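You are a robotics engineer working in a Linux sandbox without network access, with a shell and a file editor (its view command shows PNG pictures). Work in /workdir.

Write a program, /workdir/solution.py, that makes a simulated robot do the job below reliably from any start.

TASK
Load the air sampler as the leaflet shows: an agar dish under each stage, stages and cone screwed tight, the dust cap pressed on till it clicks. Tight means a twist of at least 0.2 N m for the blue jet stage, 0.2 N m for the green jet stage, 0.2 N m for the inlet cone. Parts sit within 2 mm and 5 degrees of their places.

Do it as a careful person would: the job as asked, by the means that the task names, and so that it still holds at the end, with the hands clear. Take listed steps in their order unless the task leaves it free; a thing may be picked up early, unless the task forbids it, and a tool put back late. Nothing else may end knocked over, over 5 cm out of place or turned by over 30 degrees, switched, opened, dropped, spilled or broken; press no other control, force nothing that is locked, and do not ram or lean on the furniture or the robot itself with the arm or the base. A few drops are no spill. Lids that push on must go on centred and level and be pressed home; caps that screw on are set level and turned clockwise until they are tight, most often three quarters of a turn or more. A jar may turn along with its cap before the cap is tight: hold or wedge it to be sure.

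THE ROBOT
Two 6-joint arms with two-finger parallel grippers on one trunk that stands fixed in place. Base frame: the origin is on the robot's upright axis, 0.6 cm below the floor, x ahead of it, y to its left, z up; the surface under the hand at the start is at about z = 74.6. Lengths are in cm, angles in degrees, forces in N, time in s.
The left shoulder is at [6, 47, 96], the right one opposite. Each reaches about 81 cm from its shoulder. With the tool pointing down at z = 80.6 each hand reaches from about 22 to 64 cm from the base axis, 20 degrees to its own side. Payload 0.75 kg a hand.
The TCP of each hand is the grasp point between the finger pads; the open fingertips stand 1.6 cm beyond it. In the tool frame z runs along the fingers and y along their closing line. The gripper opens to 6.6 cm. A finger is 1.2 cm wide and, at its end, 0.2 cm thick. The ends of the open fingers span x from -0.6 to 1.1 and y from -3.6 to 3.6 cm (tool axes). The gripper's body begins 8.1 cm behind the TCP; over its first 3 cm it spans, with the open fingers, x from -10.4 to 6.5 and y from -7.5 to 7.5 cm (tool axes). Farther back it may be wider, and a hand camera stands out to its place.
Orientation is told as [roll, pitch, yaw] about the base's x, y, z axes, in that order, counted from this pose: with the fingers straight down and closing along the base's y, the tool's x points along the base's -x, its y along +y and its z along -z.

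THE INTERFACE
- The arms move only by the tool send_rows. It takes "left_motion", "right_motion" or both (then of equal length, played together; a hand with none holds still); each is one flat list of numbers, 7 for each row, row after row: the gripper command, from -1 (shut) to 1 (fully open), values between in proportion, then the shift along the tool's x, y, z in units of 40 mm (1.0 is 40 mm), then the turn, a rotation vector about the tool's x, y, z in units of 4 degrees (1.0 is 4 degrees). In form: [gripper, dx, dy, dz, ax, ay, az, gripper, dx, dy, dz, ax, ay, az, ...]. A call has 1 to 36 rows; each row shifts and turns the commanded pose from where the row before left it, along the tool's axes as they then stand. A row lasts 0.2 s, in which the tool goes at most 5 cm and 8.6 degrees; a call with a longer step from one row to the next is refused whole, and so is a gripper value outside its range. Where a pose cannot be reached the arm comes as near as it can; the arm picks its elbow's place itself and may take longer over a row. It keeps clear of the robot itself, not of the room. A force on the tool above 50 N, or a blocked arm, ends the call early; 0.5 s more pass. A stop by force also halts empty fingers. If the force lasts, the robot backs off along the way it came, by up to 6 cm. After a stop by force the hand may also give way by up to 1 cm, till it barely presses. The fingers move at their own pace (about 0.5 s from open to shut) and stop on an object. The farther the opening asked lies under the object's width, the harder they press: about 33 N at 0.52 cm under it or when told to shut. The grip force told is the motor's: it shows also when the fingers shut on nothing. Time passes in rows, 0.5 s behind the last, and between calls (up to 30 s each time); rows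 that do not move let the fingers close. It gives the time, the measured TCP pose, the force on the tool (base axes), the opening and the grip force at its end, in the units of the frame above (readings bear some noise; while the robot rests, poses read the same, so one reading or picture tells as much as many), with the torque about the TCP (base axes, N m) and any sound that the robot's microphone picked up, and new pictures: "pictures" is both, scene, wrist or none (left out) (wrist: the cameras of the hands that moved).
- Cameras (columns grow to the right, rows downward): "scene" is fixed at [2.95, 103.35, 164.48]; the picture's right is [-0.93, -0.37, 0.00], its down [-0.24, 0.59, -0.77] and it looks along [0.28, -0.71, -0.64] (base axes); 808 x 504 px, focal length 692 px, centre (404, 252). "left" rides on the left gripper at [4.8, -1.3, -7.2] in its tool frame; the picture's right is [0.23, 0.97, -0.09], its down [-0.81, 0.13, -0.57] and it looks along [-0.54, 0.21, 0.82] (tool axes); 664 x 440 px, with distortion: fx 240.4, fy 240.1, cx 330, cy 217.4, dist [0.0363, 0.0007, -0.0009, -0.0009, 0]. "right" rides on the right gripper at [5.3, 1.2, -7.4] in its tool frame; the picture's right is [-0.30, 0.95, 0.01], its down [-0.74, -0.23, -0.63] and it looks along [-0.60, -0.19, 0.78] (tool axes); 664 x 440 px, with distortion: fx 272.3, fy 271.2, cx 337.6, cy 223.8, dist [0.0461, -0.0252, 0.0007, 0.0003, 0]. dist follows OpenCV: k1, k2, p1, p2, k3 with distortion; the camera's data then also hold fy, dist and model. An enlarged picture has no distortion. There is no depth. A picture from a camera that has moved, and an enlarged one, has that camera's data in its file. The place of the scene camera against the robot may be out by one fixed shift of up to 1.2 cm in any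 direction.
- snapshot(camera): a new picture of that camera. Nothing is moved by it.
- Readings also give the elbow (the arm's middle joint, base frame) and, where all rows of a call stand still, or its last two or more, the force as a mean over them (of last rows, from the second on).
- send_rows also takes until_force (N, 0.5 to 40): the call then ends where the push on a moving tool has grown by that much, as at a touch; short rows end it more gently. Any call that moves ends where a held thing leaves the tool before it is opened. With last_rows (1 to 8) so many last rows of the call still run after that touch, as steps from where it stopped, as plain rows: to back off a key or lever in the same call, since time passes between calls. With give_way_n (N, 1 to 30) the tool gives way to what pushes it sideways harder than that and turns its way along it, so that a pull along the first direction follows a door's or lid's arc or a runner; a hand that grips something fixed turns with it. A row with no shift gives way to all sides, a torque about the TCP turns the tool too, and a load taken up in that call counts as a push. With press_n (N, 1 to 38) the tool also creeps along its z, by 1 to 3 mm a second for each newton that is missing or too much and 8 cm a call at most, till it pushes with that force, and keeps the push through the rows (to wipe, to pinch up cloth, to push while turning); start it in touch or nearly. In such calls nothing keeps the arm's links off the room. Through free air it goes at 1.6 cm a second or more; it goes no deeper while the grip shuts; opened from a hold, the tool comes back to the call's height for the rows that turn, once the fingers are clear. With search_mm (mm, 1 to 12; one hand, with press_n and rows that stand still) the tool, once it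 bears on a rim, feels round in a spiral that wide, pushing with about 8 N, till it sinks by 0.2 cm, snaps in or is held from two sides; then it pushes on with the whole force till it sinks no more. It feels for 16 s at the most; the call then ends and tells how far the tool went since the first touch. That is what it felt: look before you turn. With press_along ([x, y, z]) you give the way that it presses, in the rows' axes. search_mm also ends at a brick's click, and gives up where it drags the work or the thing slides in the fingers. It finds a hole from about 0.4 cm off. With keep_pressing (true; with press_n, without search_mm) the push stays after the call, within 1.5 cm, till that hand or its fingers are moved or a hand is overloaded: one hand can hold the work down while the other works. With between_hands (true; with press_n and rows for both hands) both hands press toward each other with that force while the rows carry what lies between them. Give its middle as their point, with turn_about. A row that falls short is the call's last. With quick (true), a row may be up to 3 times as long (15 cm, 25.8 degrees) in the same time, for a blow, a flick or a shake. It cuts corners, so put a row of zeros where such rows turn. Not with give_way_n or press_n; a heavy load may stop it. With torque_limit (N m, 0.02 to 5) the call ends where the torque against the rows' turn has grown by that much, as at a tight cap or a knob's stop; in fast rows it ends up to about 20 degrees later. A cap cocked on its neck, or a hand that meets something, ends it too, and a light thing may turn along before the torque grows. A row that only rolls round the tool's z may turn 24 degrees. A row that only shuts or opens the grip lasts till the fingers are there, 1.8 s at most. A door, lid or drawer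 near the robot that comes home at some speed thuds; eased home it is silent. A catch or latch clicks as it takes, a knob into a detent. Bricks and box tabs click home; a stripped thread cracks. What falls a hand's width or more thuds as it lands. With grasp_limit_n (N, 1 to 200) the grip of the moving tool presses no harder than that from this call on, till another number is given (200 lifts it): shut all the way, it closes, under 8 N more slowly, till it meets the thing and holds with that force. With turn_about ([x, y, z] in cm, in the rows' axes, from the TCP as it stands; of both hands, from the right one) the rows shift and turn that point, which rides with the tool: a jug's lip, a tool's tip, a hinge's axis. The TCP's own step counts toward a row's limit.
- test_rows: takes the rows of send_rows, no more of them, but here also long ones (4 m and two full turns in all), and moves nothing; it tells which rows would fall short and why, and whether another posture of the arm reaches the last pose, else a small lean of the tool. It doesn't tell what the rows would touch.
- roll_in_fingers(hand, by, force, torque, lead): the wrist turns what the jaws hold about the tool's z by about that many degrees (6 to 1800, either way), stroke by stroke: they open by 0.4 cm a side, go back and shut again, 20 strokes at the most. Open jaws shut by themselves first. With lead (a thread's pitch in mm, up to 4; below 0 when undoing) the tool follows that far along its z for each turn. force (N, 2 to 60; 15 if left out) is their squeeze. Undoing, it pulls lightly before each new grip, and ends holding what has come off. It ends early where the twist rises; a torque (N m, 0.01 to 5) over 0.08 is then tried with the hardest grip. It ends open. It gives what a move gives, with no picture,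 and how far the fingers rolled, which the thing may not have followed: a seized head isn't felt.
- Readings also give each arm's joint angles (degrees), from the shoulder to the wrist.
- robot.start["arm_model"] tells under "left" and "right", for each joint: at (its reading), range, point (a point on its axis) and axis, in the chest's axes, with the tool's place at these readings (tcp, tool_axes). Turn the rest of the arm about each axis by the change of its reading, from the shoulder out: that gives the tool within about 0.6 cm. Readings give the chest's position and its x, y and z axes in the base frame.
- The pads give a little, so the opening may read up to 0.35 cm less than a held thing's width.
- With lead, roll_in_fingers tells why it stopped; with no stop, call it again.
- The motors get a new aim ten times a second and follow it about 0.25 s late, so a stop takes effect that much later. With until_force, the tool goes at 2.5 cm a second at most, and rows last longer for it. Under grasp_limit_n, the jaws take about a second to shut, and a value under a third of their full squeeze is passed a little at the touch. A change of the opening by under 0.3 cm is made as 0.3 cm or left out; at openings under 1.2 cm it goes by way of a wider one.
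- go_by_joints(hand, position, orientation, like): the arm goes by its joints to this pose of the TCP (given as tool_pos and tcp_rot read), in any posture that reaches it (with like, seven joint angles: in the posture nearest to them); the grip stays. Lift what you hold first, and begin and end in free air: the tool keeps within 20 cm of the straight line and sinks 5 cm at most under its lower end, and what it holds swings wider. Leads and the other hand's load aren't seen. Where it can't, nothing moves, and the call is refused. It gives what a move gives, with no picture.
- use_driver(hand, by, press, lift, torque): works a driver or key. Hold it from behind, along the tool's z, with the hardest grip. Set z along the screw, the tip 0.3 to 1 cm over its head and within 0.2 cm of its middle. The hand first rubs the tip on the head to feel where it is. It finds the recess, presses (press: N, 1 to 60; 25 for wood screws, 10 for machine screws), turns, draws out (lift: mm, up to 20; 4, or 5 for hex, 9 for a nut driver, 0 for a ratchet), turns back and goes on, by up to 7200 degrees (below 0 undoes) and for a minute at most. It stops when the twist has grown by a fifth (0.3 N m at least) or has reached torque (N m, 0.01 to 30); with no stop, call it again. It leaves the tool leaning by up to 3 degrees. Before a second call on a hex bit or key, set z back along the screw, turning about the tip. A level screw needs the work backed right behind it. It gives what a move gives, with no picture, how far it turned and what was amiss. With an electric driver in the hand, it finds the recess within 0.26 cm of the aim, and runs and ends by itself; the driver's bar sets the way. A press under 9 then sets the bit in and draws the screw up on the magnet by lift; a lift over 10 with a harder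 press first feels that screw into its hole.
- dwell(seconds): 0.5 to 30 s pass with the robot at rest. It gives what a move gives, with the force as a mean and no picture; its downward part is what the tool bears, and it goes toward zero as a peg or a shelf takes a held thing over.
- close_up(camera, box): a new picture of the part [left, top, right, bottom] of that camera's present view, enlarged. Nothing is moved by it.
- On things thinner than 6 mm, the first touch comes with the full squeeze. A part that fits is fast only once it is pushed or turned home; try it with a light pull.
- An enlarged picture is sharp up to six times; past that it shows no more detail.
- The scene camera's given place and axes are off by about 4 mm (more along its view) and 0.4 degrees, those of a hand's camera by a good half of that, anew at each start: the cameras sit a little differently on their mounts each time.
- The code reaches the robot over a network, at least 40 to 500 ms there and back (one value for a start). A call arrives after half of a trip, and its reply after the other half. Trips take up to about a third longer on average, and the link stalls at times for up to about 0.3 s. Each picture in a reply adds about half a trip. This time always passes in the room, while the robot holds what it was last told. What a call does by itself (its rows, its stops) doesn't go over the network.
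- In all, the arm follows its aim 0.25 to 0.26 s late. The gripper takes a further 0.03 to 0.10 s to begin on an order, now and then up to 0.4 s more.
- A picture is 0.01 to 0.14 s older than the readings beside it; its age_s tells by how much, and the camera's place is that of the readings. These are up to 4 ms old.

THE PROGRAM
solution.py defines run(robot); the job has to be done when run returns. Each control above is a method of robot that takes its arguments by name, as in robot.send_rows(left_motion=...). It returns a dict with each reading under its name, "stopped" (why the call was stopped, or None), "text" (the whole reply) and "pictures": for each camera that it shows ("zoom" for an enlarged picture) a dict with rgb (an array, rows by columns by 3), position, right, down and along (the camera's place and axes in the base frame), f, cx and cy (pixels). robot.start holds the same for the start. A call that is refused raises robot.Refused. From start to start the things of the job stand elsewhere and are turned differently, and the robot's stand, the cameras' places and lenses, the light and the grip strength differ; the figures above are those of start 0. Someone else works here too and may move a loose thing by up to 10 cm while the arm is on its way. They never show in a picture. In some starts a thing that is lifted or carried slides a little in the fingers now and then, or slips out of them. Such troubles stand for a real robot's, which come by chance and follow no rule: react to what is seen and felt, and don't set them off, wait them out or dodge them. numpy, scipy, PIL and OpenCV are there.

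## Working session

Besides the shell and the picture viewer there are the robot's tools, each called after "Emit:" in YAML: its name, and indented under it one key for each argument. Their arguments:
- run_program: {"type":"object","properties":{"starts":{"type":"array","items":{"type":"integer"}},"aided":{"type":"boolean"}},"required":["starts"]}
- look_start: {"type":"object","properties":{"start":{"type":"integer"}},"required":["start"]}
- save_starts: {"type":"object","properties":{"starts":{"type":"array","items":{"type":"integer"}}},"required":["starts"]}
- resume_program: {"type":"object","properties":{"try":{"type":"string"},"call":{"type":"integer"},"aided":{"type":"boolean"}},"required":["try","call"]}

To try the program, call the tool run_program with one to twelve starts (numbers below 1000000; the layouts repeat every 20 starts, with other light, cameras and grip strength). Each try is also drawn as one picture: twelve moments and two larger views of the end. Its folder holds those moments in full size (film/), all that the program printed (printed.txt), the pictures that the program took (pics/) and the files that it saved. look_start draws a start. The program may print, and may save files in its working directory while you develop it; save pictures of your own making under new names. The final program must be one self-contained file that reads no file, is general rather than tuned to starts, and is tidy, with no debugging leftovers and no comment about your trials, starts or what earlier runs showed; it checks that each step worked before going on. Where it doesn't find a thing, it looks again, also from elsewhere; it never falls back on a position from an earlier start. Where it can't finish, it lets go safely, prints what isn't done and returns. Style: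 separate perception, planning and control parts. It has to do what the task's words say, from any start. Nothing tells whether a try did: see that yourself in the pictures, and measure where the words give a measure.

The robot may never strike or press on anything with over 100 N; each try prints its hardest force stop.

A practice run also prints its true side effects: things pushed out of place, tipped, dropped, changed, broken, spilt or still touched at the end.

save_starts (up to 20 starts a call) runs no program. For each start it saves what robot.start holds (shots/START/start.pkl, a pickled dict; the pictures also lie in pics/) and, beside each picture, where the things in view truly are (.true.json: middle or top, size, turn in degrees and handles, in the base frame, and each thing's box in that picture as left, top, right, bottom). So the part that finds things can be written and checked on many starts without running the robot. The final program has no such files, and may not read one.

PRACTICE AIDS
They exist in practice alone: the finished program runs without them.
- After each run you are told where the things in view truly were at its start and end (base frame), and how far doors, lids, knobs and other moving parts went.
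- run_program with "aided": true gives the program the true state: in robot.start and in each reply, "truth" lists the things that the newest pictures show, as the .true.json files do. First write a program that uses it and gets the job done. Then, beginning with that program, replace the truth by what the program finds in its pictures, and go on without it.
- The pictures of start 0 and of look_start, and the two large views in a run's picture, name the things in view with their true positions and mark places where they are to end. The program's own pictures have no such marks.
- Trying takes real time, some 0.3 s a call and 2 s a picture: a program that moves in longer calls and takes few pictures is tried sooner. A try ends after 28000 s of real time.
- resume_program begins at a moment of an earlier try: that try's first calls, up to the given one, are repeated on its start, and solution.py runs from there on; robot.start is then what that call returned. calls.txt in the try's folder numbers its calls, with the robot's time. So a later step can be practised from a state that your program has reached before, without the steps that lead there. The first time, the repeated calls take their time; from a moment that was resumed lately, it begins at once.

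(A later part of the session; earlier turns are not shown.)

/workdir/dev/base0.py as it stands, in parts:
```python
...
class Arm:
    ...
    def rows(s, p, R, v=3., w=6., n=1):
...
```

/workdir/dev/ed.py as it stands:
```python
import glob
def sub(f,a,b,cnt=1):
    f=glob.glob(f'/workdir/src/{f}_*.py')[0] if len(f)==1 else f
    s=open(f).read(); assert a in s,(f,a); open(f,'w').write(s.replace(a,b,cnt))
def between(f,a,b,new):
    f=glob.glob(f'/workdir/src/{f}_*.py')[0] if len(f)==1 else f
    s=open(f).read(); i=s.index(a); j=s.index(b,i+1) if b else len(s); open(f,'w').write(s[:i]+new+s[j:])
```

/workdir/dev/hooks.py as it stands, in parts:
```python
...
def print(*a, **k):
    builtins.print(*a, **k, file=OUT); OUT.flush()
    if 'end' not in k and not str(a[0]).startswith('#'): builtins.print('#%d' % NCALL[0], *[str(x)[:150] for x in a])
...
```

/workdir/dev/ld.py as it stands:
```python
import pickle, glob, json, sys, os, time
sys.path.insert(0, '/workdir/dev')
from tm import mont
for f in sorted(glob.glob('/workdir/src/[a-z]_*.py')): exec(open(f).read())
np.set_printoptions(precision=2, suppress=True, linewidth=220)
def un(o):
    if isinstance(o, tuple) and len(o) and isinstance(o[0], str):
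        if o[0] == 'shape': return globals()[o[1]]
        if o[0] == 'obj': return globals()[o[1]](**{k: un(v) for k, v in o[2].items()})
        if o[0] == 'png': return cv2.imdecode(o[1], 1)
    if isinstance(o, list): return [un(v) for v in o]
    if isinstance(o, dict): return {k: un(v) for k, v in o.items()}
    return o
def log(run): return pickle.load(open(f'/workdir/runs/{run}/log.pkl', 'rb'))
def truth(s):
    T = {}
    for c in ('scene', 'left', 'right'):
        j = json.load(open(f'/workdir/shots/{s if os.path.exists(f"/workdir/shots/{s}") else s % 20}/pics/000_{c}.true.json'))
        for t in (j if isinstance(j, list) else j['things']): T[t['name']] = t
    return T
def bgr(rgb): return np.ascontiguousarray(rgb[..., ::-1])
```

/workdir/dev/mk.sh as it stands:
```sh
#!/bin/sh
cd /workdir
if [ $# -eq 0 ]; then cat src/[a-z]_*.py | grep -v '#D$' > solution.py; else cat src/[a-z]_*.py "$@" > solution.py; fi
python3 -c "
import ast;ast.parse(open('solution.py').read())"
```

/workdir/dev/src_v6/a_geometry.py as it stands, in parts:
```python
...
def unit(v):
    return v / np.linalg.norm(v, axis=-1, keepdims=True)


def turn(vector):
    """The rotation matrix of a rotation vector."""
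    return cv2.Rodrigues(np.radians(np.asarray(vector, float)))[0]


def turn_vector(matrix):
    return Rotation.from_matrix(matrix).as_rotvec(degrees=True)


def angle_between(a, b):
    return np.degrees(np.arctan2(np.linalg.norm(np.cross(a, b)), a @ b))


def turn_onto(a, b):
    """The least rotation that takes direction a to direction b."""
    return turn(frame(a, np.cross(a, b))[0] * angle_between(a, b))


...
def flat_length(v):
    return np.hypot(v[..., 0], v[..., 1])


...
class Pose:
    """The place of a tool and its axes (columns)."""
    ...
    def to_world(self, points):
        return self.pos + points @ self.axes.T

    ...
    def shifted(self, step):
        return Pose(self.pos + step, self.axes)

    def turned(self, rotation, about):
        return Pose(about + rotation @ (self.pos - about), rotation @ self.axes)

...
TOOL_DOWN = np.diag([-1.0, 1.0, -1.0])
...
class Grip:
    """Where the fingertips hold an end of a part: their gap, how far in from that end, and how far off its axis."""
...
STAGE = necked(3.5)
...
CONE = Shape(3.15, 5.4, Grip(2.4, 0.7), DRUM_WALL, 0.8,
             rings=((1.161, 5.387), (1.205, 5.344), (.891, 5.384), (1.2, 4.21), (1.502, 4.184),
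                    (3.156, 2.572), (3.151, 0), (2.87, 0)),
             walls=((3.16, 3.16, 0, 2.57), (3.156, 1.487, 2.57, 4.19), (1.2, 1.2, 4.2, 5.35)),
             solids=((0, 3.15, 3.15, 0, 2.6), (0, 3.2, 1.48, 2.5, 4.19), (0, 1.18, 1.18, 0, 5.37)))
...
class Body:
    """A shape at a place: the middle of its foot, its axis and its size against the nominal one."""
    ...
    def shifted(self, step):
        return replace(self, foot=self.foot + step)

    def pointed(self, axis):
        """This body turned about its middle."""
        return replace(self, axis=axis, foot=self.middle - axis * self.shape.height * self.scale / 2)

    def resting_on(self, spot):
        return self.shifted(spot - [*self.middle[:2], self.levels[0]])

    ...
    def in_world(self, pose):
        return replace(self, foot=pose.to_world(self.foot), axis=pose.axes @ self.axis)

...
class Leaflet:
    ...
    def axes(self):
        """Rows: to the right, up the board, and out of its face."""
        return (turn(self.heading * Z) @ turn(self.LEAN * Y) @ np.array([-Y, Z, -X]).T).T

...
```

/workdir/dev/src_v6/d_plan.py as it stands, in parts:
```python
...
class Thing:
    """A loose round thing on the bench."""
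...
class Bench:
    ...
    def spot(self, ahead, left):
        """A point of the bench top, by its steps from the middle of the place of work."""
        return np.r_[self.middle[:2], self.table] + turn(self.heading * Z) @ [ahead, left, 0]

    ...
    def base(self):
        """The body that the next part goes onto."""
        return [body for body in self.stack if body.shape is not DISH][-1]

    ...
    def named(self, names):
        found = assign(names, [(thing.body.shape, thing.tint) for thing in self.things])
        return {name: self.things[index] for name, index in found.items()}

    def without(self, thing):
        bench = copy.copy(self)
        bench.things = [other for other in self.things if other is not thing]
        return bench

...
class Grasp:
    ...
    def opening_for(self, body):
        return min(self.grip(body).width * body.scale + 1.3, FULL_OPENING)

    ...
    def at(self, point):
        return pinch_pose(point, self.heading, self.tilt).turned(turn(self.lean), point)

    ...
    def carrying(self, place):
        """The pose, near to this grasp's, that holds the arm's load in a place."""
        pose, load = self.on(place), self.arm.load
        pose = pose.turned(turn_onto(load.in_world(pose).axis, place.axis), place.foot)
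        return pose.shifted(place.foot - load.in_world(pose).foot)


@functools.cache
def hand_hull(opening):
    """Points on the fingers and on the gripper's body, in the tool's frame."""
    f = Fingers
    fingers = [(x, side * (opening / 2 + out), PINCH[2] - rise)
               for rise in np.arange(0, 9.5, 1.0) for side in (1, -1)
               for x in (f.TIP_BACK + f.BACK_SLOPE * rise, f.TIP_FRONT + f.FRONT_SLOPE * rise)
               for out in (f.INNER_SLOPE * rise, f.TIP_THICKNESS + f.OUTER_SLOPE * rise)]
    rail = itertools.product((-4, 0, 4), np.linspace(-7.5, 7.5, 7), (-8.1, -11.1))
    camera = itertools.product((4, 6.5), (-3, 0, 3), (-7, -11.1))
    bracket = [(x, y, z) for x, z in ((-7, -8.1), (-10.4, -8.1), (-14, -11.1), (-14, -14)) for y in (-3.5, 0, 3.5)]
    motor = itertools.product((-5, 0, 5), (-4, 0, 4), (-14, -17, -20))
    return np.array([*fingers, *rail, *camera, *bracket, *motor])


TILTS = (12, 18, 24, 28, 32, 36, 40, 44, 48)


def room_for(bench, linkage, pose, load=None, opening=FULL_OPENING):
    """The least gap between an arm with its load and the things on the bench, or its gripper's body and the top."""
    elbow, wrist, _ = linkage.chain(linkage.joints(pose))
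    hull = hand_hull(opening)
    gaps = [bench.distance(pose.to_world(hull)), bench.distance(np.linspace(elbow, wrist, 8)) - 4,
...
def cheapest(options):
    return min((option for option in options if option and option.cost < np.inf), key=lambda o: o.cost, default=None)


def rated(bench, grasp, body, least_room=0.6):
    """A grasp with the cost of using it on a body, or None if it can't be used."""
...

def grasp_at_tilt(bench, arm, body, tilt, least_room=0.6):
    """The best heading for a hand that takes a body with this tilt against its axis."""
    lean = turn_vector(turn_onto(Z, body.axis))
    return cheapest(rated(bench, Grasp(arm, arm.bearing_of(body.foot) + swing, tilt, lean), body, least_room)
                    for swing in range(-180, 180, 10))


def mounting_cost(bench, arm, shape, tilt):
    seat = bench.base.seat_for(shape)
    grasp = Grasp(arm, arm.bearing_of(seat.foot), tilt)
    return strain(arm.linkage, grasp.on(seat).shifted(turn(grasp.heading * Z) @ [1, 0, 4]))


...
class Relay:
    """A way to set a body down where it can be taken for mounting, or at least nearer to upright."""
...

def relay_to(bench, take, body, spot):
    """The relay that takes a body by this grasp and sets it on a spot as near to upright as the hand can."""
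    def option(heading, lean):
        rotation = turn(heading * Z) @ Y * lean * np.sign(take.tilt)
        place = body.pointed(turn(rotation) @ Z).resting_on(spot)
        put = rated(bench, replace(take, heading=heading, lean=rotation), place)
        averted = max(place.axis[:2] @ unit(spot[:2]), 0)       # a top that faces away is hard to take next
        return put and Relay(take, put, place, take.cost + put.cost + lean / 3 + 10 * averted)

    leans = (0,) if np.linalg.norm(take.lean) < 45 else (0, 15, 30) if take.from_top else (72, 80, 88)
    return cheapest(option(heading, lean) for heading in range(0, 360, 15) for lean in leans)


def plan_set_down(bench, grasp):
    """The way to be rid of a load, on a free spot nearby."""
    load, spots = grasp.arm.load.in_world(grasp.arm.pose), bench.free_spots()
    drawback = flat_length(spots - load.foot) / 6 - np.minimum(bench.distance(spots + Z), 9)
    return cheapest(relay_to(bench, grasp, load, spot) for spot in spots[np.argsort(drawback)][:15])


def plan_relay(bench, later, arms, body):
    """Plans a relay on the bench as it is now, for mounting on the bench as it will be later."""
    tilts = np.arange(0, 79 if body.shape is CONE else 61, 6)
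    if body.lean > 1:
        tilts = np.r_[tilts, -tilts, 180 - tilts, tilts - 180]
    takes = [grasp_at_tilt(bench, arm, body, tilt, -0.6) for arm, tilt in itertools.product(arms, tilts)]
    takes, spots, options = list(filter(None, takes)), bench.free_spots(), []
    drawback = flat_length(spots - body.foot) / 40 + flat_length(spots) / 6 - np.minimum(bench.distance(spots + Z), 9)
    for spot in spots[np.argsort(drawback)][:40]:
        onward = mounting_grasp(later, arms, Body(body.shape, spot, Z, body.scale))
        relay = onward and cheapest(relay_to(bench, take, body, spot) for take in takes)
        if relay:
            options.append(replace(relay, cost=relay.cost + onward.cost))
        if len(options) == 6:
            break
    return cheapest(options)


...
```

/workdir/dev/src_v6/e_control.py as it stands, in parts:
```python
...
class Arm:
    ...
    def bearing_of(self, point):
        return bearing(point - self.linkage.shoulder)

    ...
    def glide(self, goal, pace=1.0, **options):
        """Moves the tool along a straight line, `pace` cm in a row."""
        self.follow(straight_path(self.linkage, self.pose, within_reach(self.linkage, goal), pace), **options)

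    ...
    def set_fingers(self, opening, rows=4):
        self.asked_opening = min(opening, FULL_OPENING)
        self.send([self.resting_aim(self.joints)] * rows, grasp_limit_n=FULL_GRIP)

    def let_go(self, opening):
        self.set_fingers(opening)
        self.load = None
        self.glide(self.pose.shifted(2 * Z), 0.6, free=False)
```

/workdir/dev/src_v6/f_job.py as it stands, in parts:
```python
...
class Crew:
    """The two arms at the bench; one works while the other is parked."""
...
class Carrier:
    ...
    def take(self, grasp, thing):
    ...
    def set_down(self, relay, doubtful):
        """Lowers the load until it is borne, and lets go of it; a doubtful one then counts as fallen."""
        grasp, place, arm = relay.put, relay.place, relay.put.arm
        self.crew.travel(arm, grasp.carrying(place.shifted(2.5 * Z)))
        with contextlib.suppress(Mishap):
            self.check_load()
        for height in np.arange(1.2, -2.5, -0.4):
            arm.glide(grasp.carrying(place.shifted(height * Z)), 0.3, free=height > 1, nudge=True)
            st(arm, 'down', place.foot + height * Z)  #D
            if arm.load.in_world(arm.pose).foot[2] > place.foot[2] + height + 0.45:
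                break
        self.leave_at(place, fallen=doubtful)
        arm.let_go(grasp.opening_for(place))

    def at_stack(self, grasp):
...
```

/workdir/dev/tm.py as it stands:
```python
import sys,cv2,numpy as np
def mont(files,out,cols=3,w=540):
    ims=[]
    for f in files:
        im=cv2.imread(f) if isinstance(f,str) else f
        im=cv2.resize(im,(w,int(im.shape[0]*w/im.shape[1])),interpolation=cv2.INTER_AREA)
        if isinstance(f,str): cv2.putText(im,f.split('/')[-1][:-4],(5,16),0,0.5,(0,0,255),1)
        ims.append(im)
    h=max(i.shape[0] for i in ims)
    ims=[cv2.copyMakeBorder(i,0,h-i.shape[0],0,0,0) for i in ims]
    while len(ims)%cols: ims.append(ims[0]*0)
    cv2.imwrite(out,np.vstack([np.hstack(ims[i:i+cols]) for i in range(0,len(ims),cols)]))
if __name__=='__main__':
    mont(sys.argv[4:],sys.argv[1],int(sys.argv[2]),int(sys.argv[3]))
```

View /workdir/view/show.png

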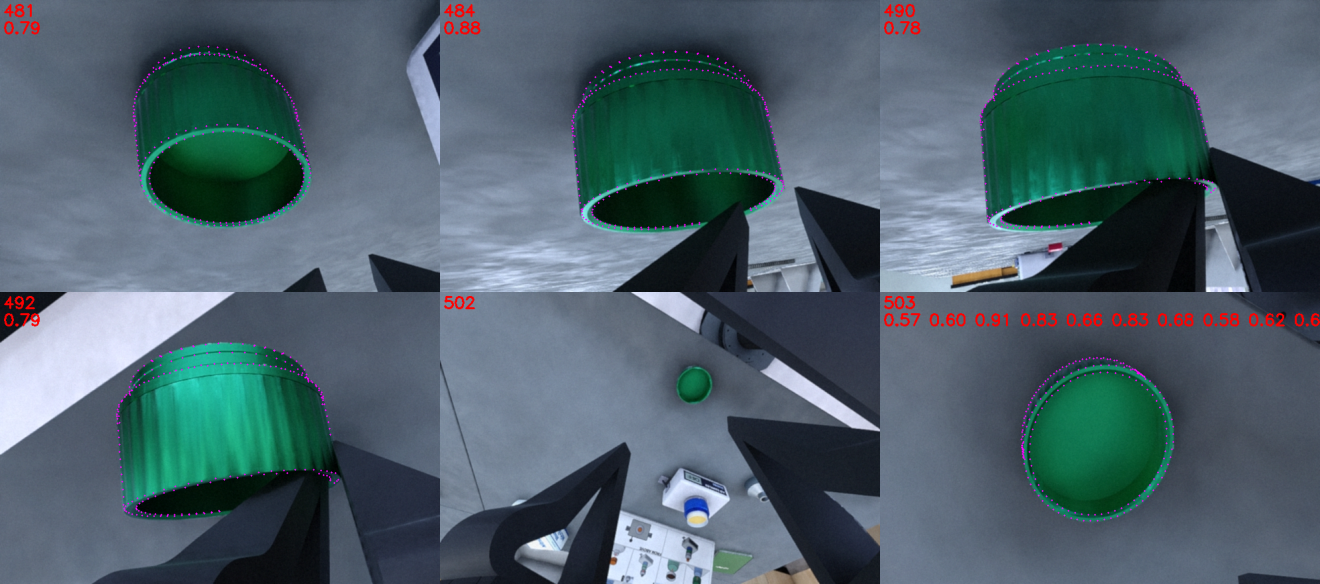

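```bash
cd /workdir && cat > dev/carry.py <<'E'
exec(open('/workdir/dev/ld.py').read())
tot=hi=far=0
for d in sorted(sum((glob.glob(f'/workdir/runs/{p}_*') for p in sys.argv[1:]),[])):
    L=log(d.split('/')[-1]); b=[e for e in L if e[0]=='bench'][0]; so=un(b[2]).socket.foot; last={}; out=[]
    for e in L:
        if e[0]!='call': continue
        a,r=e[3],e[4]
        if e[2]=='send_rows':
            s='left' if 'left_motion' in a else 'right'; rows=np.reshape(a[s+'_motion'],(-1,7))
            if rows[0,0]==-1 and 'grasp_limit_n' not in a and r['stopped'] and 'left the' in r['stopped'] and len(rows)>9:
                p=np.array(r[s+'_tool_pos']); out.append('#%d w%.1f h%.1f d%.0f'%(e[1],last[s+'_gripper_width'],p[2]-b[4],flat_length(p-so)))
            if rows[0,0]==-1 and len(rows)>12 and last[s+'_grasp_force']>3 and last[s+'_tool_pos'][2]<b[4]+10:
                p=Pose(np.array(last[s+'_tool_pos']),Rotation.from_euler('xyz',last[s+'_tcp_rot'],degrees=True).as_matrix()@TOOL_DOWN); z0=p.pos[2]; n=0
                for row in rows:
                    p=Pose(p.to_world(4*row[1:4]),p.axes@turn(4*row[4:])); tot+=1
                    if p.pos[2]>z0+2.5: hi+=1; far+=flat_length(p.pos-so)>15; n+=flat_length(p.pos-so)>15
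                if n>6: out.append('(far high #%d: %d)'%(e[1],n))
        last.update(r)
    if out: print(d[-12:],*out)
print(tot,hi,far)
E
python3 dev/carry.py 029 031 035
```

```text
029_start302 (far high #143: 15) (far high #332: 8)
029_start303 #303 w5.9 h7.6 d17
029_start304 (far high #372: 8) #406 w5.3 h7.0 d26 #597 w2.2 h13.5 d11
029_start307 (far high #90: 11) (far high #91: 7)
031_start312 #478 w2.4 h13.3 d14
031_start314 (far high #165: 7) (far high #166: 8) (far high #167: 9) (far high #168: 9) (far high #169: 10) (far high #170: 12) (far high #171: 12) (far high #172: 14) (far high #173: 19) (far high #174: 11) (far high #178: 11)
031_start317 (far high #74: 14) (far high #109: 13)
035_start314 (far high #208: 14) (far high #236: 9) #468 w5.7 h18.7 d2 #1036 w0.4 h6.2 d28
035_start322 #119 w5.6 h12.8 d33 (far high #119: 17)
035_start324 (far high #309: 8)
035_start325 (far high #143: 15)
035_start334 (far high #178: 11) (far high #208: 7)
10034 5740 484
```

```bash
cd /workdir && grep -n "class Grip" -B1 -A7 src/a_geometry.py; grep -n "def pinch_pose" -A8 src/a_geometry.py; grep -n "from_top\|\.tilt\b" src/*.py | cut -c1-150; cat dev/t_fall.py | head -30; cat dev/inject.py
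```

```text
163-@dataclass(frozen=True)
164:class Grip:
165-    """Where the fingertips hold an end of a part: their gap, how far in from that end, and how far off its axis."""
166-    width: float
167-    depth: float
168-    offset: float = 0.0
169-
170-
171-@dataclass(frozen=True)
104:def pinch_pose(point, heading, tilt):
105-    """Fingertips round a point, closing level, leaning from straight down toward the heading."""
106-    axes = turn(heading * Z) @ turn(-tilt * Y) @ TOOL_DOWN
107-    return Pose(point - axes @ PINCH, axes)
108-
109-
110-class Linkage:
111-    """An arm's six joints: waist, shoulder, elbow, forearm roll, wrist pitch and wrist roll."""
112-    UPPER_ARM, FOREARM, HAND, CRANK = 30.585, 30.0, 19.975, 11.227
src/b_fit.py:122:        return np.array([self.across, self.across, self.along, self.tilt, self.tilt])
src/d_plan.py:117:    def from_top(self):
src/d_plan.py:118:        return abs(self.tilt) < 90
src/d_plan.py:121:        return body.shape.top_grip if self.from_top else body.shape.foot_grip
src/d_plan.py:131:        return pinch_pose(point, self.heading, self.tilt).turned(turn(self.lean), point)
src/d_plan.py:135:        pose = self.at(body.top + gap * body.axis if self.from_top else body.foot - gap * body.axis)
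src/d_plan.py:140:        steepness = max(55 - abs(abs(self.tilt) - 90), 0)
src/d_plan.py:380:        rotation = turn(heading * Z) @ Y * lean * np.sign(take.tilt)
src/d_plan.py:386:    leans = (0,) if np.linalg.norm(take.lean) < 45 else (0, 15, 30) if take.from_top else (72, 80, 88)
src/f_job.py:440:        note('stroke', stroke.grasp.arm.side, stroke.grasp.tilt, stroke.sweep)  #D
src/f_job.py:463:        note('press', arm.side, grasp.tilt, bench.shortfall)  #D
src/f_job.py:535:        note('RELAY', name, relay.take.arm.side, relay.take.tilt, relay.take.heading, relay.place.foot, relay.place.lean, relay.cost)
src/f_job.py:556:            note('MOUNT', name, grasp.arm.side, grasp.tilt, grasp.heading, grasp.cost)  #D
exec(open('/workdir/dev/ld.py').read())
ims=[]
for run in ('025_start200','025_start202','025_start219'):
    L=log(run); V={e[1]:e for e in L if e[0]=='view'}
    B=[e for e in L if e[0]=='bench'][0]; table,scale=B[4],B[5]; sampler=un(B[2])
    for e in L:
        if e[0]!='drop': continue
        n=e[1]; ns=[k for k in V if n<=k<=n+9][:3]; c=np.array(e[4]['centre']); kind=PARTS[e[2]]
        wide=View(un(V[n][2]),un(V[n][3])); grey=np.median(wide.rgb[:len(wide.rgb) // 3], axis=(0, 1))
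        t0=time.time()
        P=Overhead(wide,np.r_[e[3][:2],table+1.5],24).lumps(kind,grey)
        d=[flat_length(p-c) for p in P]
        print(run[-3:],e[2][:6],e[4]['tilt'],'lumps',len(P),'rank',int(np.argmin(d)),'%.1f'%min(d),end=' | ')
        for k in ns[1:]:
            v=View(un(V[k][2]),un(V[k][3])); m=P[np.argmin(d)] if min(d)<5 and k==ns[1] else c
            g=Body(kind.shape,m-kind.shape.height/2*Z,Z,scale)
            b=identify_fallen(v,g,kind,[un(V[k][4]),sampler],grey)
            ms=sorted(MM,key=lambda m:-m[0]); alt=[m for m in ms if angle_between(m[1].body.axis,ms[0][1].body.axis)>10]; f=lambda m:'%.0f q%.2f e%d'%(m[0][1].body.lean,m[0][1].quality,m[0][0]) if m else ''
            print(f(ms),'alt',f(alt),'dz %.1f'%(b.levels[0]-table) if b else None, end=' | ')
        print('%.0fs'%(time.time()-t0))

# ---- injected drops ----
_bring0 = Carrier.bring; DONE = {}
def _bring(self, grasp, thing):
    _bring0(self, grasp, thing); arm = grasp.arm
    rnd = np.random.default_rng(int(self.bench.table * 1e4) + len(self.bench.stack))
    if NAME[0] not in DONE and rnd.random() < (0.15 if arm.load.shape is DISH else 0.5 if arm.load.shape is STAGE else 0.8):
        DONE[NAME[0]] = 1
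        d = rnd.uniform(0.5, 4.5); off = turn((self.grasp.heading + 180 + rnd.uniform(-110, 110)) * Z) @ X * d
        arm.glide(arm.pose.shifted(off)); arm.set_fingers(arm.opening + 0.9); arm.glide(arm.pose.shifted(2 * Z)); arm.set_fingers(0)
        raise Slip('DROP %.1f' % d)
    DONE[NAME[0]] = 1
Carrier.bring = _bring
```

```bash
cd /workdir && python3 - <<'E'
exec(open('/workdir/dev/ed.py').read())
sub('d','''        return pose.shifted(place.foot - load.in_world(pose).foot)
''','''        return pose.shifted(place.foot - load.in_world(pose).foot)

    def for_setting_down(self):
        """The attitudes to which the hand can turn with its load, to bring that as near to upright as it can."""
        leans = (0,) if np.linalg.norm(self.lean) < 45 else (0, 15, 30) if self.from_top else (72, 80, 88)
        return [replace(self, heading=heading, lean=turn(heading * Z) @ Y * lean * np.sign(self.tilt))
                for heading in range(0, 360, 15) for lean in leans]


class CrossGrasp(Grasp):
    """A grasp by both ends, for a part that lies on its side; the tilt is a right angle."""

    def grip(self, body):
        return Grip(body.shape.height, 1.2)

    def over(self, body, gap):
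        pose = self.at(body.middle)
        return pose.turned(turn(90 * pose.axes[:, 2]), body.middle).shifted(-(body.radius + gap) * pose.axes[:, 2])

    def on(self, body):
        return self.over(body, -self.grip(body).depth)

    def for_setting_down(self):
        return [replace(self, lean=turn_vector(turn(swing * Z) @ turn(self.lean))) for swing in range(0, 360, 15)]
''')
between('d','def grasp_at_tilt(','def mounting_cost(','''def grasp_at_tilt(bench, arm, body, tilt, least_room=0.6):
    """The best heading for a hand that takes a body with this tilt against its axis."""
    manner, lean = CrossGrasp if abs(tilt) == 90 else Grasp, turn_vector(turn_onto(Z, body.axis))
    return cheapest(rated(bench, manner(arm, arm.bearing_of(body.foot) + swing, tilt, lean), body, least_room)
                    for swing in range(-180, 180, 10))


''')
between('d','def relay_to(','def plan_set_down(','''def relay_to(bench, take, body, spot):
    """The best relay that takes a body by this grasp and sets it on a spot."""
    def option(put):
        place = body.pointed(turn(put.lean) @ Z).resting_on(spot)
        put = rated(bench, put, place)
        averted = max(place.axis[:2] @ unit(spot[:2]), 0)       # a top that faces away is hard to take next
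        return put and Relay(take, put, place, take.cost + put.cost + place.lean / 3 + 10 * averted)

    return cheapest(map(option, take.for_setting_down()))


''')
sub('d','''        tilts = np.r_[tilts, -tilts, 180 - tilts, tilts - 180]
''','''        tilts = np.r_[tilts, 180 - tilts, [] if body.shape is CONE else [90]]
        tilts = np.r_[tilts, -tilts]
''')
sub('e','''    def let_go(self, opening):
        self.set_fingers(opening)
        self.load = None
        self.glide(self.pose.shifted(2 * Z), 0.6, free=False)''','''    def let_go(self, opening, way_out=2 * Z):
        self.set_fingers(opening)
        self.load = None
        self.glide(self.pose.shifted(way_out), 0.6, free=False)''')
sub('f','''        arm.let_go(grasp.opening_for(place))
''','''        arm.let_go(grasp.opening_for(place), grasp.over(place, 2).pos - grasp.on(place).pos + 0.4 * Z)
''')
E
sh dev/mk.sh dev/hooks.py; cat > dev/t_cross.py <<'E'
exec(open('/workdir/dev/ld.py').read())
class R: start=pickle.load(open('/workdir/shots/13/start.pkl','rb'))
L=log('035_start322'); c=Crew(R); b=c.bench; e=[e for e in L if e[0]=='bench'][0]
b.things=[Thing(*t) for t in un(e[1])]; b.sampler=un(e[2]); b.leaflet=un(e[3]); b.table,b.scale=e[4:6]; b.stack=[b.sampler.socket]; b.middle=b.base.foot; b.heading=b.leaflet.heading; b.places=[t.body.foot for t in b.things]
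N=b.named(e[6]); b=b.without(N['blue jet stage']); print(b.leaflet.foot,b.leaflet.heading)
for mid,ax in (((67.9,-14.5,76.5),(.47,-.88,.01)),((67.9,-14.5,76.5),(-.47,.88,.01)),((66,-25,76.5),(.9,.4,0)),((66,-25,76.5),(.9,-.4,0)),((40,-25,76.5),(0,1,0))):
    body=Body(STAGE,np.array(mid)-1.75*b.scale*Z,Z,b.scale).pointed(unit(np.array(ax,float))); t0=time.time()
    r=plan_relay(b,b,c.arms,body)
    print(r and (type(r.take).__name__,r.take.tilt,round(r.take.cost,1),round(angle_between(r.take.on(body).axes[:,2],-Z)),r.place.middle,r.place.axis,round(r.cost,1)),round(time.time()-t0,1))
    if r and r.place.lean>45:
        r=plan_relay(b,b,c.arms,r.place); print('   then',r and (type(r.take).__name__,r.take.tilt,round(r.place.lean),round(r.cost,1)))
E
python3 dev/t_cross.py
```

```text
[68.78  5.12 75.08] -0.15420407782578047
('CrossGrasp', np.int64(-90), np.float64(5.6), 31, array([34.31,  7.47, 76.83]), array([ 0.23, -0.97,  0.01]), np.float64(38.5)) 1.8
   then ('Grasp', np.int64(54), 15, np.float64(12.7))
('CrossGrasp', np.int64(90), np.float64(5.4), 32, array([34.31, 10.47, 76.83]), array([-1.  ,  0.03,  0.01]), np.float64(38.1)) 1.9
   then ('Grasp', np.int64(-54), 15, np.float64(11.6))
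('Grasp', np.int64(120), np.float64(1.5), 31, array([34.31, 10.47, 77.07]), array([-0.49,  0.85,  0.17]), np.float64(33.3)) 2.6
   then ('Grasp', np.int64(-54), 15, np.float64(11.9))
('Grasp', np.int64(120), np.float64(2.8), 30, array([34.31, 10.47, 77.07]), array([-0.49,  0.85,  0.17]), np.float64(34.5)) 3.1
   then ('Grasp', np.int64(-54), 15, np.float64(11.9))
('Grasp', np.int64(-54), np.float64(2.3), 36, array([34.31,  7.47, 76.17]), array([-0.07,  0.25,  0.97]), np.float64(12.3)) 6.0
```

Emit:
run_program:
  starts: [322,314,330,331,332,333,335,336,337,338,339,342]

```text
start 322: the program ran to its end; ended at 1735 s after 805 calls; force stops 0; side effects: none; picture: runs/036_start322/film.png
truly, at the start (base frame, cm): yellow agar dish middle [53.9, 23.2, 74.3], turned 62.0 degrees; red agar dish middle [33.3, -3.2, 74.3], turned 171.0 degrees; brown agar dish middle [34.1, -15.3, 74.3], turned 80.0 degrees; blue jet stage middle [73.1, -24.6, 75.5], turned 177.0 degrees; green jet stage middle [52.9, -26.3, 75.5], turned -23.0 degrees; inlet cone middle [58.9, -16.4, 76.4], turned -62.0 degrees; orange dust cap middle [46.4, 15.0, 74.5], turned -171.0 degrees
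truly, at the end (base frame, cm): yellow agar dish middle [48.8, -1.1, 81.5], turned -12.0 degrees; red agar dish middle [48.7, -1.1, 84.3], turned -132.0 degrees; brown agar dish middle [48.7, -1.1, 87.0], turned 178.0 degrees; blue jet stage middle [48.8, -1.1, 82.2], turned 6.0 degrees; green jet stage middle [48.8, -1.1, 84.9], turned 147.0 degrees; inlet cone middle [48.8, -1.1, 88.6], turned 146.0 degrees; orange dust cap middle [48.8, -1.1, 90.9], turned -101.0 degrees
#119 DRAW IN
#338 green jet stage: the part is not under the hand
#805 The sampler is loaded.

start 314: the program ran to its end; ended at 593 s after 275 calls; force stops 0; side effects: none; picture: runs/036_start314/film.png
truly, at the start (base frame, cm): red agar dish middle [45.3, 24.3, 74.5], turned 96.0 degrees; yellow agar dish middle [66.5, -32.9, 74.5], turned -4.0 degrees; brown agar dish middle [47.6, 17.4, 74.5], turned -98.0 degrees; blue jet stage middle [43.2, -7.3, 75.6], turned 79.0 degrees; green jet stage middle [31.6, -22.0, 75.6], turned 161.0 degrees; inlet cone middle [64.8, -1.7, 76.6], turned -143.0 degrees; orange dust cap middle [60.5, 23.7, 74.7], turned -102.0 degrees
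truly, at the end (base frame, cm): red agar dish middle [30.7, 9.2, 74.5], turned 44.0 degrees; yellow agar dish middle [66.5, -32.9, 74.5], turned -4.0 degrees; brown agar dish middle [30.7, -9.4, 74.5], turned 152.0 degrees; blue jet stage middle [43.2, -7.3, 75.6], turned 79.0 degrees; green jet stage middle [31.6, -22.0, 75.6], turned 161.0 degrees; inlet cone middle [64.8, -1.7, 76.6], turned -143.0 degrees; orange dust cap middle [60.5, 23.7, 74.7], turned -102.0 degrees
#144 inlet cone: something is in the hand's way
#161 inlet cone: something is in the hand's way
#177 inlet cone: something is in the hand's way
#195 inlet cone: something is in the hand's way
#212 inlet cone: something is in the hand's way
#230 inlet cone: something is in the hand's way
#248 inlet cone: something is in the hand's way
#271 inlet cone: something is in the hand's way
#271 Stopped: trouble with the inlet cone.
#275 Not done: red agar dish, blue jet stage, yellow agar dish, green jet stage, brown agar dish, inlet cone, dust cap.

start 330: the program ran to its end; ended at 1430 s after 804 calls; force stops 0; side effects: none; picture: runs/036_start330/film.png
truly, at the start (base frame, cm): brown agar dish middle [61.6, 11.8, 75.5], turned 100.0 degrees; yellow agar dish middle [65.8, 24.8, 75.5], turned -55.0 degrees; red agar dish middle [29.9, 5.4, 75.5], turned -114.0 degrees; blue jet stage middle [56.6, -18.4, 76.7], turned -52.0 degrees; green jet stage middle [41.6, 3.8, 76.7], turned -170.0 degrees; inlet cone middle [40.2, -14.7, 77.7], turned -53.0 degrees; orange dust cap middle [55.4, -31.5, 75.7], turned 0.0 degrees
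truly, at the end (base frame, cm): blue jet stage middle [51.2, -1.2, 83.7], turned 179.0 degrees; green jet stage middle [51.2, -1.2, 86.6], turned 123.0 degrees; inlet cone middle [51.2, -1.2, 90.5], turned -56.0 degrees; orange dust cap middle [51.2, -1.2, 93.0], turned 110.0 degrees
#804 The sampler is loaded.

start 331: the program ran to its end; ended at 1516 s after 802 calls; force stops 0; side effects: none; picture: runs/036_start331/film.png
truly, at the start (base frame, cm): brown agar dish middle [61.3, 18.6, 75.1], turned 67.0 degrees; yellow agar dish middle [31.6, 9.9, 75.1], turned 53.0 degrees; red agar dish middle [47.7, 12.2, 75.1], turned 77.0 degrees; blue jet stage middle [41.2, -5.3, 76.2], turned -92.0 degrees; green jet stage middle [59.7, -29.3, 76.2], turned 53.0 degrees; inlet cone middle [51.3, -18.4, 77.1], turned 50.0 degrees; orange dust cap middle [49.5, -38.7, 75.2], turned 81.0 degrees
truly, at the end (base frame, cm): brown agar dish middle [55.0, -6.4, 82.1], turned -108.0 degrees; yellow agar dish middle [54.9, -6.4, 84.8], turned 27.0 degrees; red agar dish middle [55.0, -6.4, 87.5], turned -100.0 degrees; blue jet stage middle [54.9, -6.4, 82.7], turned 111.0 degrees; green jet stage middle [54.9, -6.4, 85.4], turned -165.0 degrees; inlet cone middle [54.9, -6.4, 89.1], turned -177.0 degrees; orange dust cap middle [54.9, -6.4, 91.4], turned -148.0 degrees
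#802 The sampler is loaded.

start 332: the program ran to its end; ended at 1120 s after 613 calls; force stops 0; side effects: none; picture: runs/036_start332/film.png
truly, at the start (base frame, cm): brown agar dish middle [44.0, 14.2, 73.7], turned 109.0 degrees; yellow agar dish middle [57.4, 1.7, 73.7], turned 63.0 degrees; red agar dish middle [33.5, -1.4, 73.7], turned 146.0 degrees; blue jet stage middle [35.6, -27.0, 74.8], turned 22.0 degrees; green jet stage middle [46.5, -44.0, 74.8], turned 62.0 degrees; inlet cone middle [58.2, -19.4, 75.8], turned -20.0 degrees; orange dust cap middle [53.4, -35.9, 73.8], turned 31.0 degrees
truly, at the end (base frame, cm): brown agar dish middle [45.4, -12.0, 80.9], turned 0.0 degrees; yellow agar dish middle [45.5, -12.0, 83.6], turned 69.0 degrees; red agar dish middle [45.5, -11.9, 86.3], turned 178.0 degrees; blue jet stage middle [45.5, -12.0, 81.5], turned 126.0 degrees; green jet stage middle [45.5, -12.0, 84.2], turned 38.0 degrees; inlet cone middle [45.5, -12.0, 87.9], turned -179.0 degrees; orange dust cap middle [45.5, -12.0, 90.2], turned 145.0 degrees
#613 The sampler is loaded.

start 333: the program ran to its end; ended at 1892 s after 840 calls; force stops 0; side effects: none; picture: runs/036_start333/film.png
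truly, at the start (base frame, cm): brown agar dish middle [58.8, 1.8, 75.0], turned -70.0 degrees; yellow agar dish middle [36.2, -41.1, 75.0], turned 41.0 degrees; red agar dish middle [37.7, 3.2, 75.0], turned 113.0 degrees; blue jet stage middle [49.8, -26.0, 76.0], turned -80.0 degrees; green jet stage middle [61.1, -25.3, 76.0], turned 127.0 degrees; inlet cone middle [38.2, -21.3, 76.9], turned -153.0 degrees; orange dust cap middle [53.7, 23.5, 75.1], turned -153.0 degrees
truly, at the end (base frame, cm): brown agar dish middle [50.5, -7.4, 81.6], turned -49.0 degrees; red agar dish middle [50.5, -7.3, 86.7], turned 120.0 degrees; blue jet stage middle [50.5, -7.3, 82.2], turned 167.0 degrees; green jet stage middle [50.5, -7.3, 84.8], turned -43.0 degrees; inlet cone middle [50.5, -7.3, 88.2], turned 101.0 degrees; orange dust cap middle [50.5, -7.3, 90.4], turned -97.0 degrees
#143 DRAW IN
#335 DRAW IN
#338 green jet stage: stopped in row 5 (right hand): the held thing left the tool; the commanded pose is now the measured one
#362 green jet stage: the part has moved
#840 The sampler is loaded.

start 335: the program ran to its end; ended at 1173 s after 651 calls; force stops 0; side effects: none; picture: runs/036_start335/film.png
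truly, at the start (base frame, cm): red agar dish middle [48.4, 9.5, 75.5], turned -174.0 degrees; yellow agar dish middle [50.1, 24.9, 75.5], turned 167.0 degrees; brown agar dish middle [52.2, -17.8, 75.5], turned 91.0 degrees; blue jet stage middle [62.1, 4.4, 76.6], turned -85.0 degrees; green jet stage middle [33.5, -31.2, 76.6], turned -126.0 degrees; inlet cone middle [34.3, -4.8, 77.7], turned 14.0 degrees; orange dust cap middle [60.5, -18.3, 75.6], turned 51.0 degrees
truly, at the end (base frame, cm): red agar dish middle [45.7, -7.1, 83.1], turned -127.0 degrees; yellow agar dish middle [45.6, -7.0, 85.9], turned -131.0 degrees; blue jet stage middle [45.7, -7.0, 83.7], turned 137.0 degrees; green jet stage middle [45.7, -7.0, 86.6], turned 17.0 degrees; inlet cone middle [45.7, -7.0, 90.5], turned -60.0 degrees; orange dust cap middle [45.7, -7.0, 93.0], turned 46.0 degrees
#611 CAUGHT
#651 The sampler is loaded.

start 336: the program ran to its end; ended at 1575 s after 806 calls; force stops 0; side effects: none; picture: runs/036_start336/film.png
truly, at the start (base frame, cm): red agar dish middle [33.5, 20.8, 74.7], turned 22.0 degrees; yellow agar dish middle [56.4, 24.7, 74.7], turned 120.0 degrees; brown agar dish middle [67.7, 32.7, 74.7], turned -95.0 degrees; blue jet stage middle [61.4, -24.1, 75.9], turned -151.0 degrees; green jet stage middle [52.6, -11.2, 75.9], turned 8.0 degrees; inlet cone middle [39.4, -1.3, 76.8], turned 12.0 degrees; orange dust cap middle [54.4, 14.4, 74.9], turned 171.0 degrees
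truly, at the end (base frame, cm): red agar dish middle [48.3, 4.6, 82.0], turned 121.0 degrees; yellow agar dish middle [48.4, 4.7, 84.8], turned 149.0 degrees; brown agar dish middle [48.5, 4.7, 87.6], turned -127.0 degrees; blue jet stage middle [48.4, 4.7, 82.7], turned 112.0 degrees; green jet stage middle [48.4, 4.7, 85.4], turned 158.0 degrees; inlet cone middle [48.4, 4.7, 89.2], turned 152.0 degrees; orange dust cap middle [48.4, 4.7, 91.6], turned -120.0 degrees
#126 DRAW IN
#511 inlet cone: stopped in row 8 (left hand): the held thing left the tool; the commanded pose is now the measured one
#806 The sampler is loaded.

start 337: the program ran to its end; ended at 1336 s after 706 calls; force stops 0; side effects: none; picture: runs/036_start337/film.png
truly, at the start (base frame, cm): brown agar dish middle [43.8, -37.3, 74.1], turned -85.0 degrees; yellow agar dish middle [53.8, 21.8, 74.1], turned -29.0 degrees; red agar dish middle [56.7, -9.7, 74.1], turned -36.0 degrees; blue jet stage middle [52.2, -37.6, 75.1], turned 29.0 degrees; green jet stage middle [60.0, -20.4, 75.1], turned -50.0 degrees; inlet cone middle [44.2, -29.9, 76.0], turned -90.0 degrees; orange dust cap middle [59.0, 29.5, 74.2], turned -25.0 degrees; leaflet middle [77.0, -15.7, 86.5], turned -93.0 degrees
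truly, at the end (base frame, cm): brown agar dish middle [44.6, -9.4, 80.9], turned -96.0 degrees; yellow agar dish middle [44.6, -9.5, 83.5], turned -125.0 degrees; red agar dish middle [44.6, -9.4, 86.1], turned -78.0 degrees; blue jet stage middle [44.6, -9.5, 81.5], turned -117.0 degrees; green jet stage middle [44.6, -9.5, 84.1], turned -140.0 degrees; inlet cone middle [44.6, -9.5, 87.6], turned 81.0 degrees; orange dust cap middle [44.6, -9.5, 89.8], turned -131.0 degrees
#706 The sampler is loaded.

start 338: the program ran to its end; ended at 1770 s after 903 calls; force stops 0; side effects: none; picture: runs/036_start338/film.png
truly, at the start (base frame, cm): brown agar dish middle [47.2, 36.9, 74.4], turned -141.0 degrees; yellow agar dish middle [27.1, -17.9, 74.4], turned -83.0 degrees; red agar dish middle [53.6, 19.2, 74.4], turned -20.0 degrees; blue jet stage middle [38.4, -19.9, 75.5], turned -94.0 degrees; green jet stage middle [51.1, -28.8, 75.5], turned 176.0 degrees; inlet cone middle [56.1, -12.5, 76.5], turned -128.0 degrees; orange dust cap middle [60.4, 10.1, 74.5], turned -151.0 degrees
truly, at the end (base frame, cm): yellow agar dish middle [47.8, -0.4, 84.3], turned 163.0 degrees; red agar dish middle [47.7, -0.4, 87.0], turned 10.0 degrees; blue jet stage middle [47.8, -0.4, 82.1], turned -109.0 degrees; green jet stage middle [47.8, -0.4, 84.9], turned -155.0 degrees; inlet cone middle [47.8, -0.4, 88.6], turned -44.0 degrees; orange dust cap middle [47.8, -0.4, 90.9], turned -153.0 degrees
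#122 brown agar dish: the part has moved
#856 CAUGHT
#903 The sampler is loaded.

start 339: the program ran to its end; ended at 1338 s after 682 calls; force stops 0; side effects: none; picture: runs/036_start339/film.png
truly, at the start (base frame, cm): red agar dish middle [57.8, -23.0, 74.2], turned 64.0 degrees; yellow agar dish middle [33.3, -7.2, 74.2], turned 67.0 degrees; brown agar dish middle [62.3, 15.2, 74.2], turned 132.0 degrees; blue jet stage middle [62.1, -1.3, 75.4], turned -142.0 degrees; green jet stage middle [39.2, -27.4, 75.4], turned -5.0 degrees; inlet cone middle [29.3, -22.8, 76.4], turned 96.0 degrees; orange dust cap middle [42.3, 7.3, 74.4], turned 103.0 degrees
truly, at the end (base frame, cm): red agar dish middle [44.9, -9.4, 81.7], turned 62.0 degrees; yellow agar dish middle [44.9, -9.4, 84.6], turned 136.0 degrees; brown agar dish middle [44.9, -9.4, 87.4], turned 75.0 degrees; blue jet stage middle [44.8, -9.4, 82.4], turned -59.0 degrees; green jet stage middle [44.8, -9.4, 85.2], turned -30.0 degrees; inlet cone middle [44.8, -9.4, 89.1], turned 56.0 degrees; orange dust cap middle [44.8, -9.4, 91.5], turned 101.0 degrees
#145 DRAW IN
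#338 CAUGHT
#682 The sampler is loaded.

start 342: the program ran to its end; ended at 460 s after 178 calls; force stops 0; side effects: none; picture: runs/036_start342/film.png
truly, at the start (base frame, cm): yellow agar dish middle [53.9, 23.2, 74.3], turned 62.0 degrees; red agar dish middle [33.3, -3.2, 74.3], turned 171.0 degrees; brown agar dish middle [34.1, -15.3, 74.3], turned 80.0 degrees; blue jet stage middle [73.1, -24.6, 75.5], turned 177.0 degrees; green jet stage middle [52.9, -26.3, 75.5], turned -23.0 degrees; inlet cone middle [58.9, -16.4, 76.4], turned -62.0 degrees; orange dust cap middle [46.4, 15.0, 74.5], turned -171.0 degrees
truly, at the end (base frame, cm): yellow agar dish middle [48.8, -1.0, 81.5], turned -28.0 degrees; red agar dish middle [33.3, -3.2, 74.3], turned 171.0 degrees; brown agar dish middle [34.1, -15.3, 74.3], turned 80.0 degrees; blue jet stage middle [78.9, -22.2, 75.5], turned 156.0 degrees; green jet stage middle [52.9, -26.3, 75.5], turned -23.0 degrees; inlet cone middle [58.9, -16.4, 76.4], turned -62.0 degrees; orange dust cap middle [46.4, 15.0, 74.5], turned -171.0 degrees
#120 blue jet stage: the fingers missed the part
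#139 blue jet stage: the fingers missed the part
#145 blue jet stage: there is no room to take it
#151 blue jet stage: there is no room to take it
#157 blue jet stage: there is no room to take it
#163 blue jet stage: there is no room to take it
#169 blue jet stage: there is no room to take it
#175 blue jet stage: there is no room to take it
#175 Stopped: trouble with the blue jet stage.
#178 Not done: blue jet stage, red agar dish, green jet stage, brown agar dish, inlet cone, dust cap.
```

```bash
cd /workdir && ls && wc -l src/* && ls runs 2>/dev/null | tail -30
```

```text
dev
pics
runs
shots
solution.py
src
start0
view
   416 src/a_geometry.py
   249 src/b_fit.py
   219 src/c_find.py
   457 src/d_plan.py
   227 src/e_control.py
   587 src/f_job.py
  2155 total
031_start318
031_start319
031_start327
032_start314
033_start314
034_start314
035_start309
035_start314
035_start320
035_start321
035_start322
035_start323
035_start324
035_start325
035_start326
035_start328
035_start329
035_start334
036_start314
036_start322
036_start330
036_start331
036_start332
036_start333
036_start335
036_start336
036_start337
036_start338
036_start339
036_start342
```

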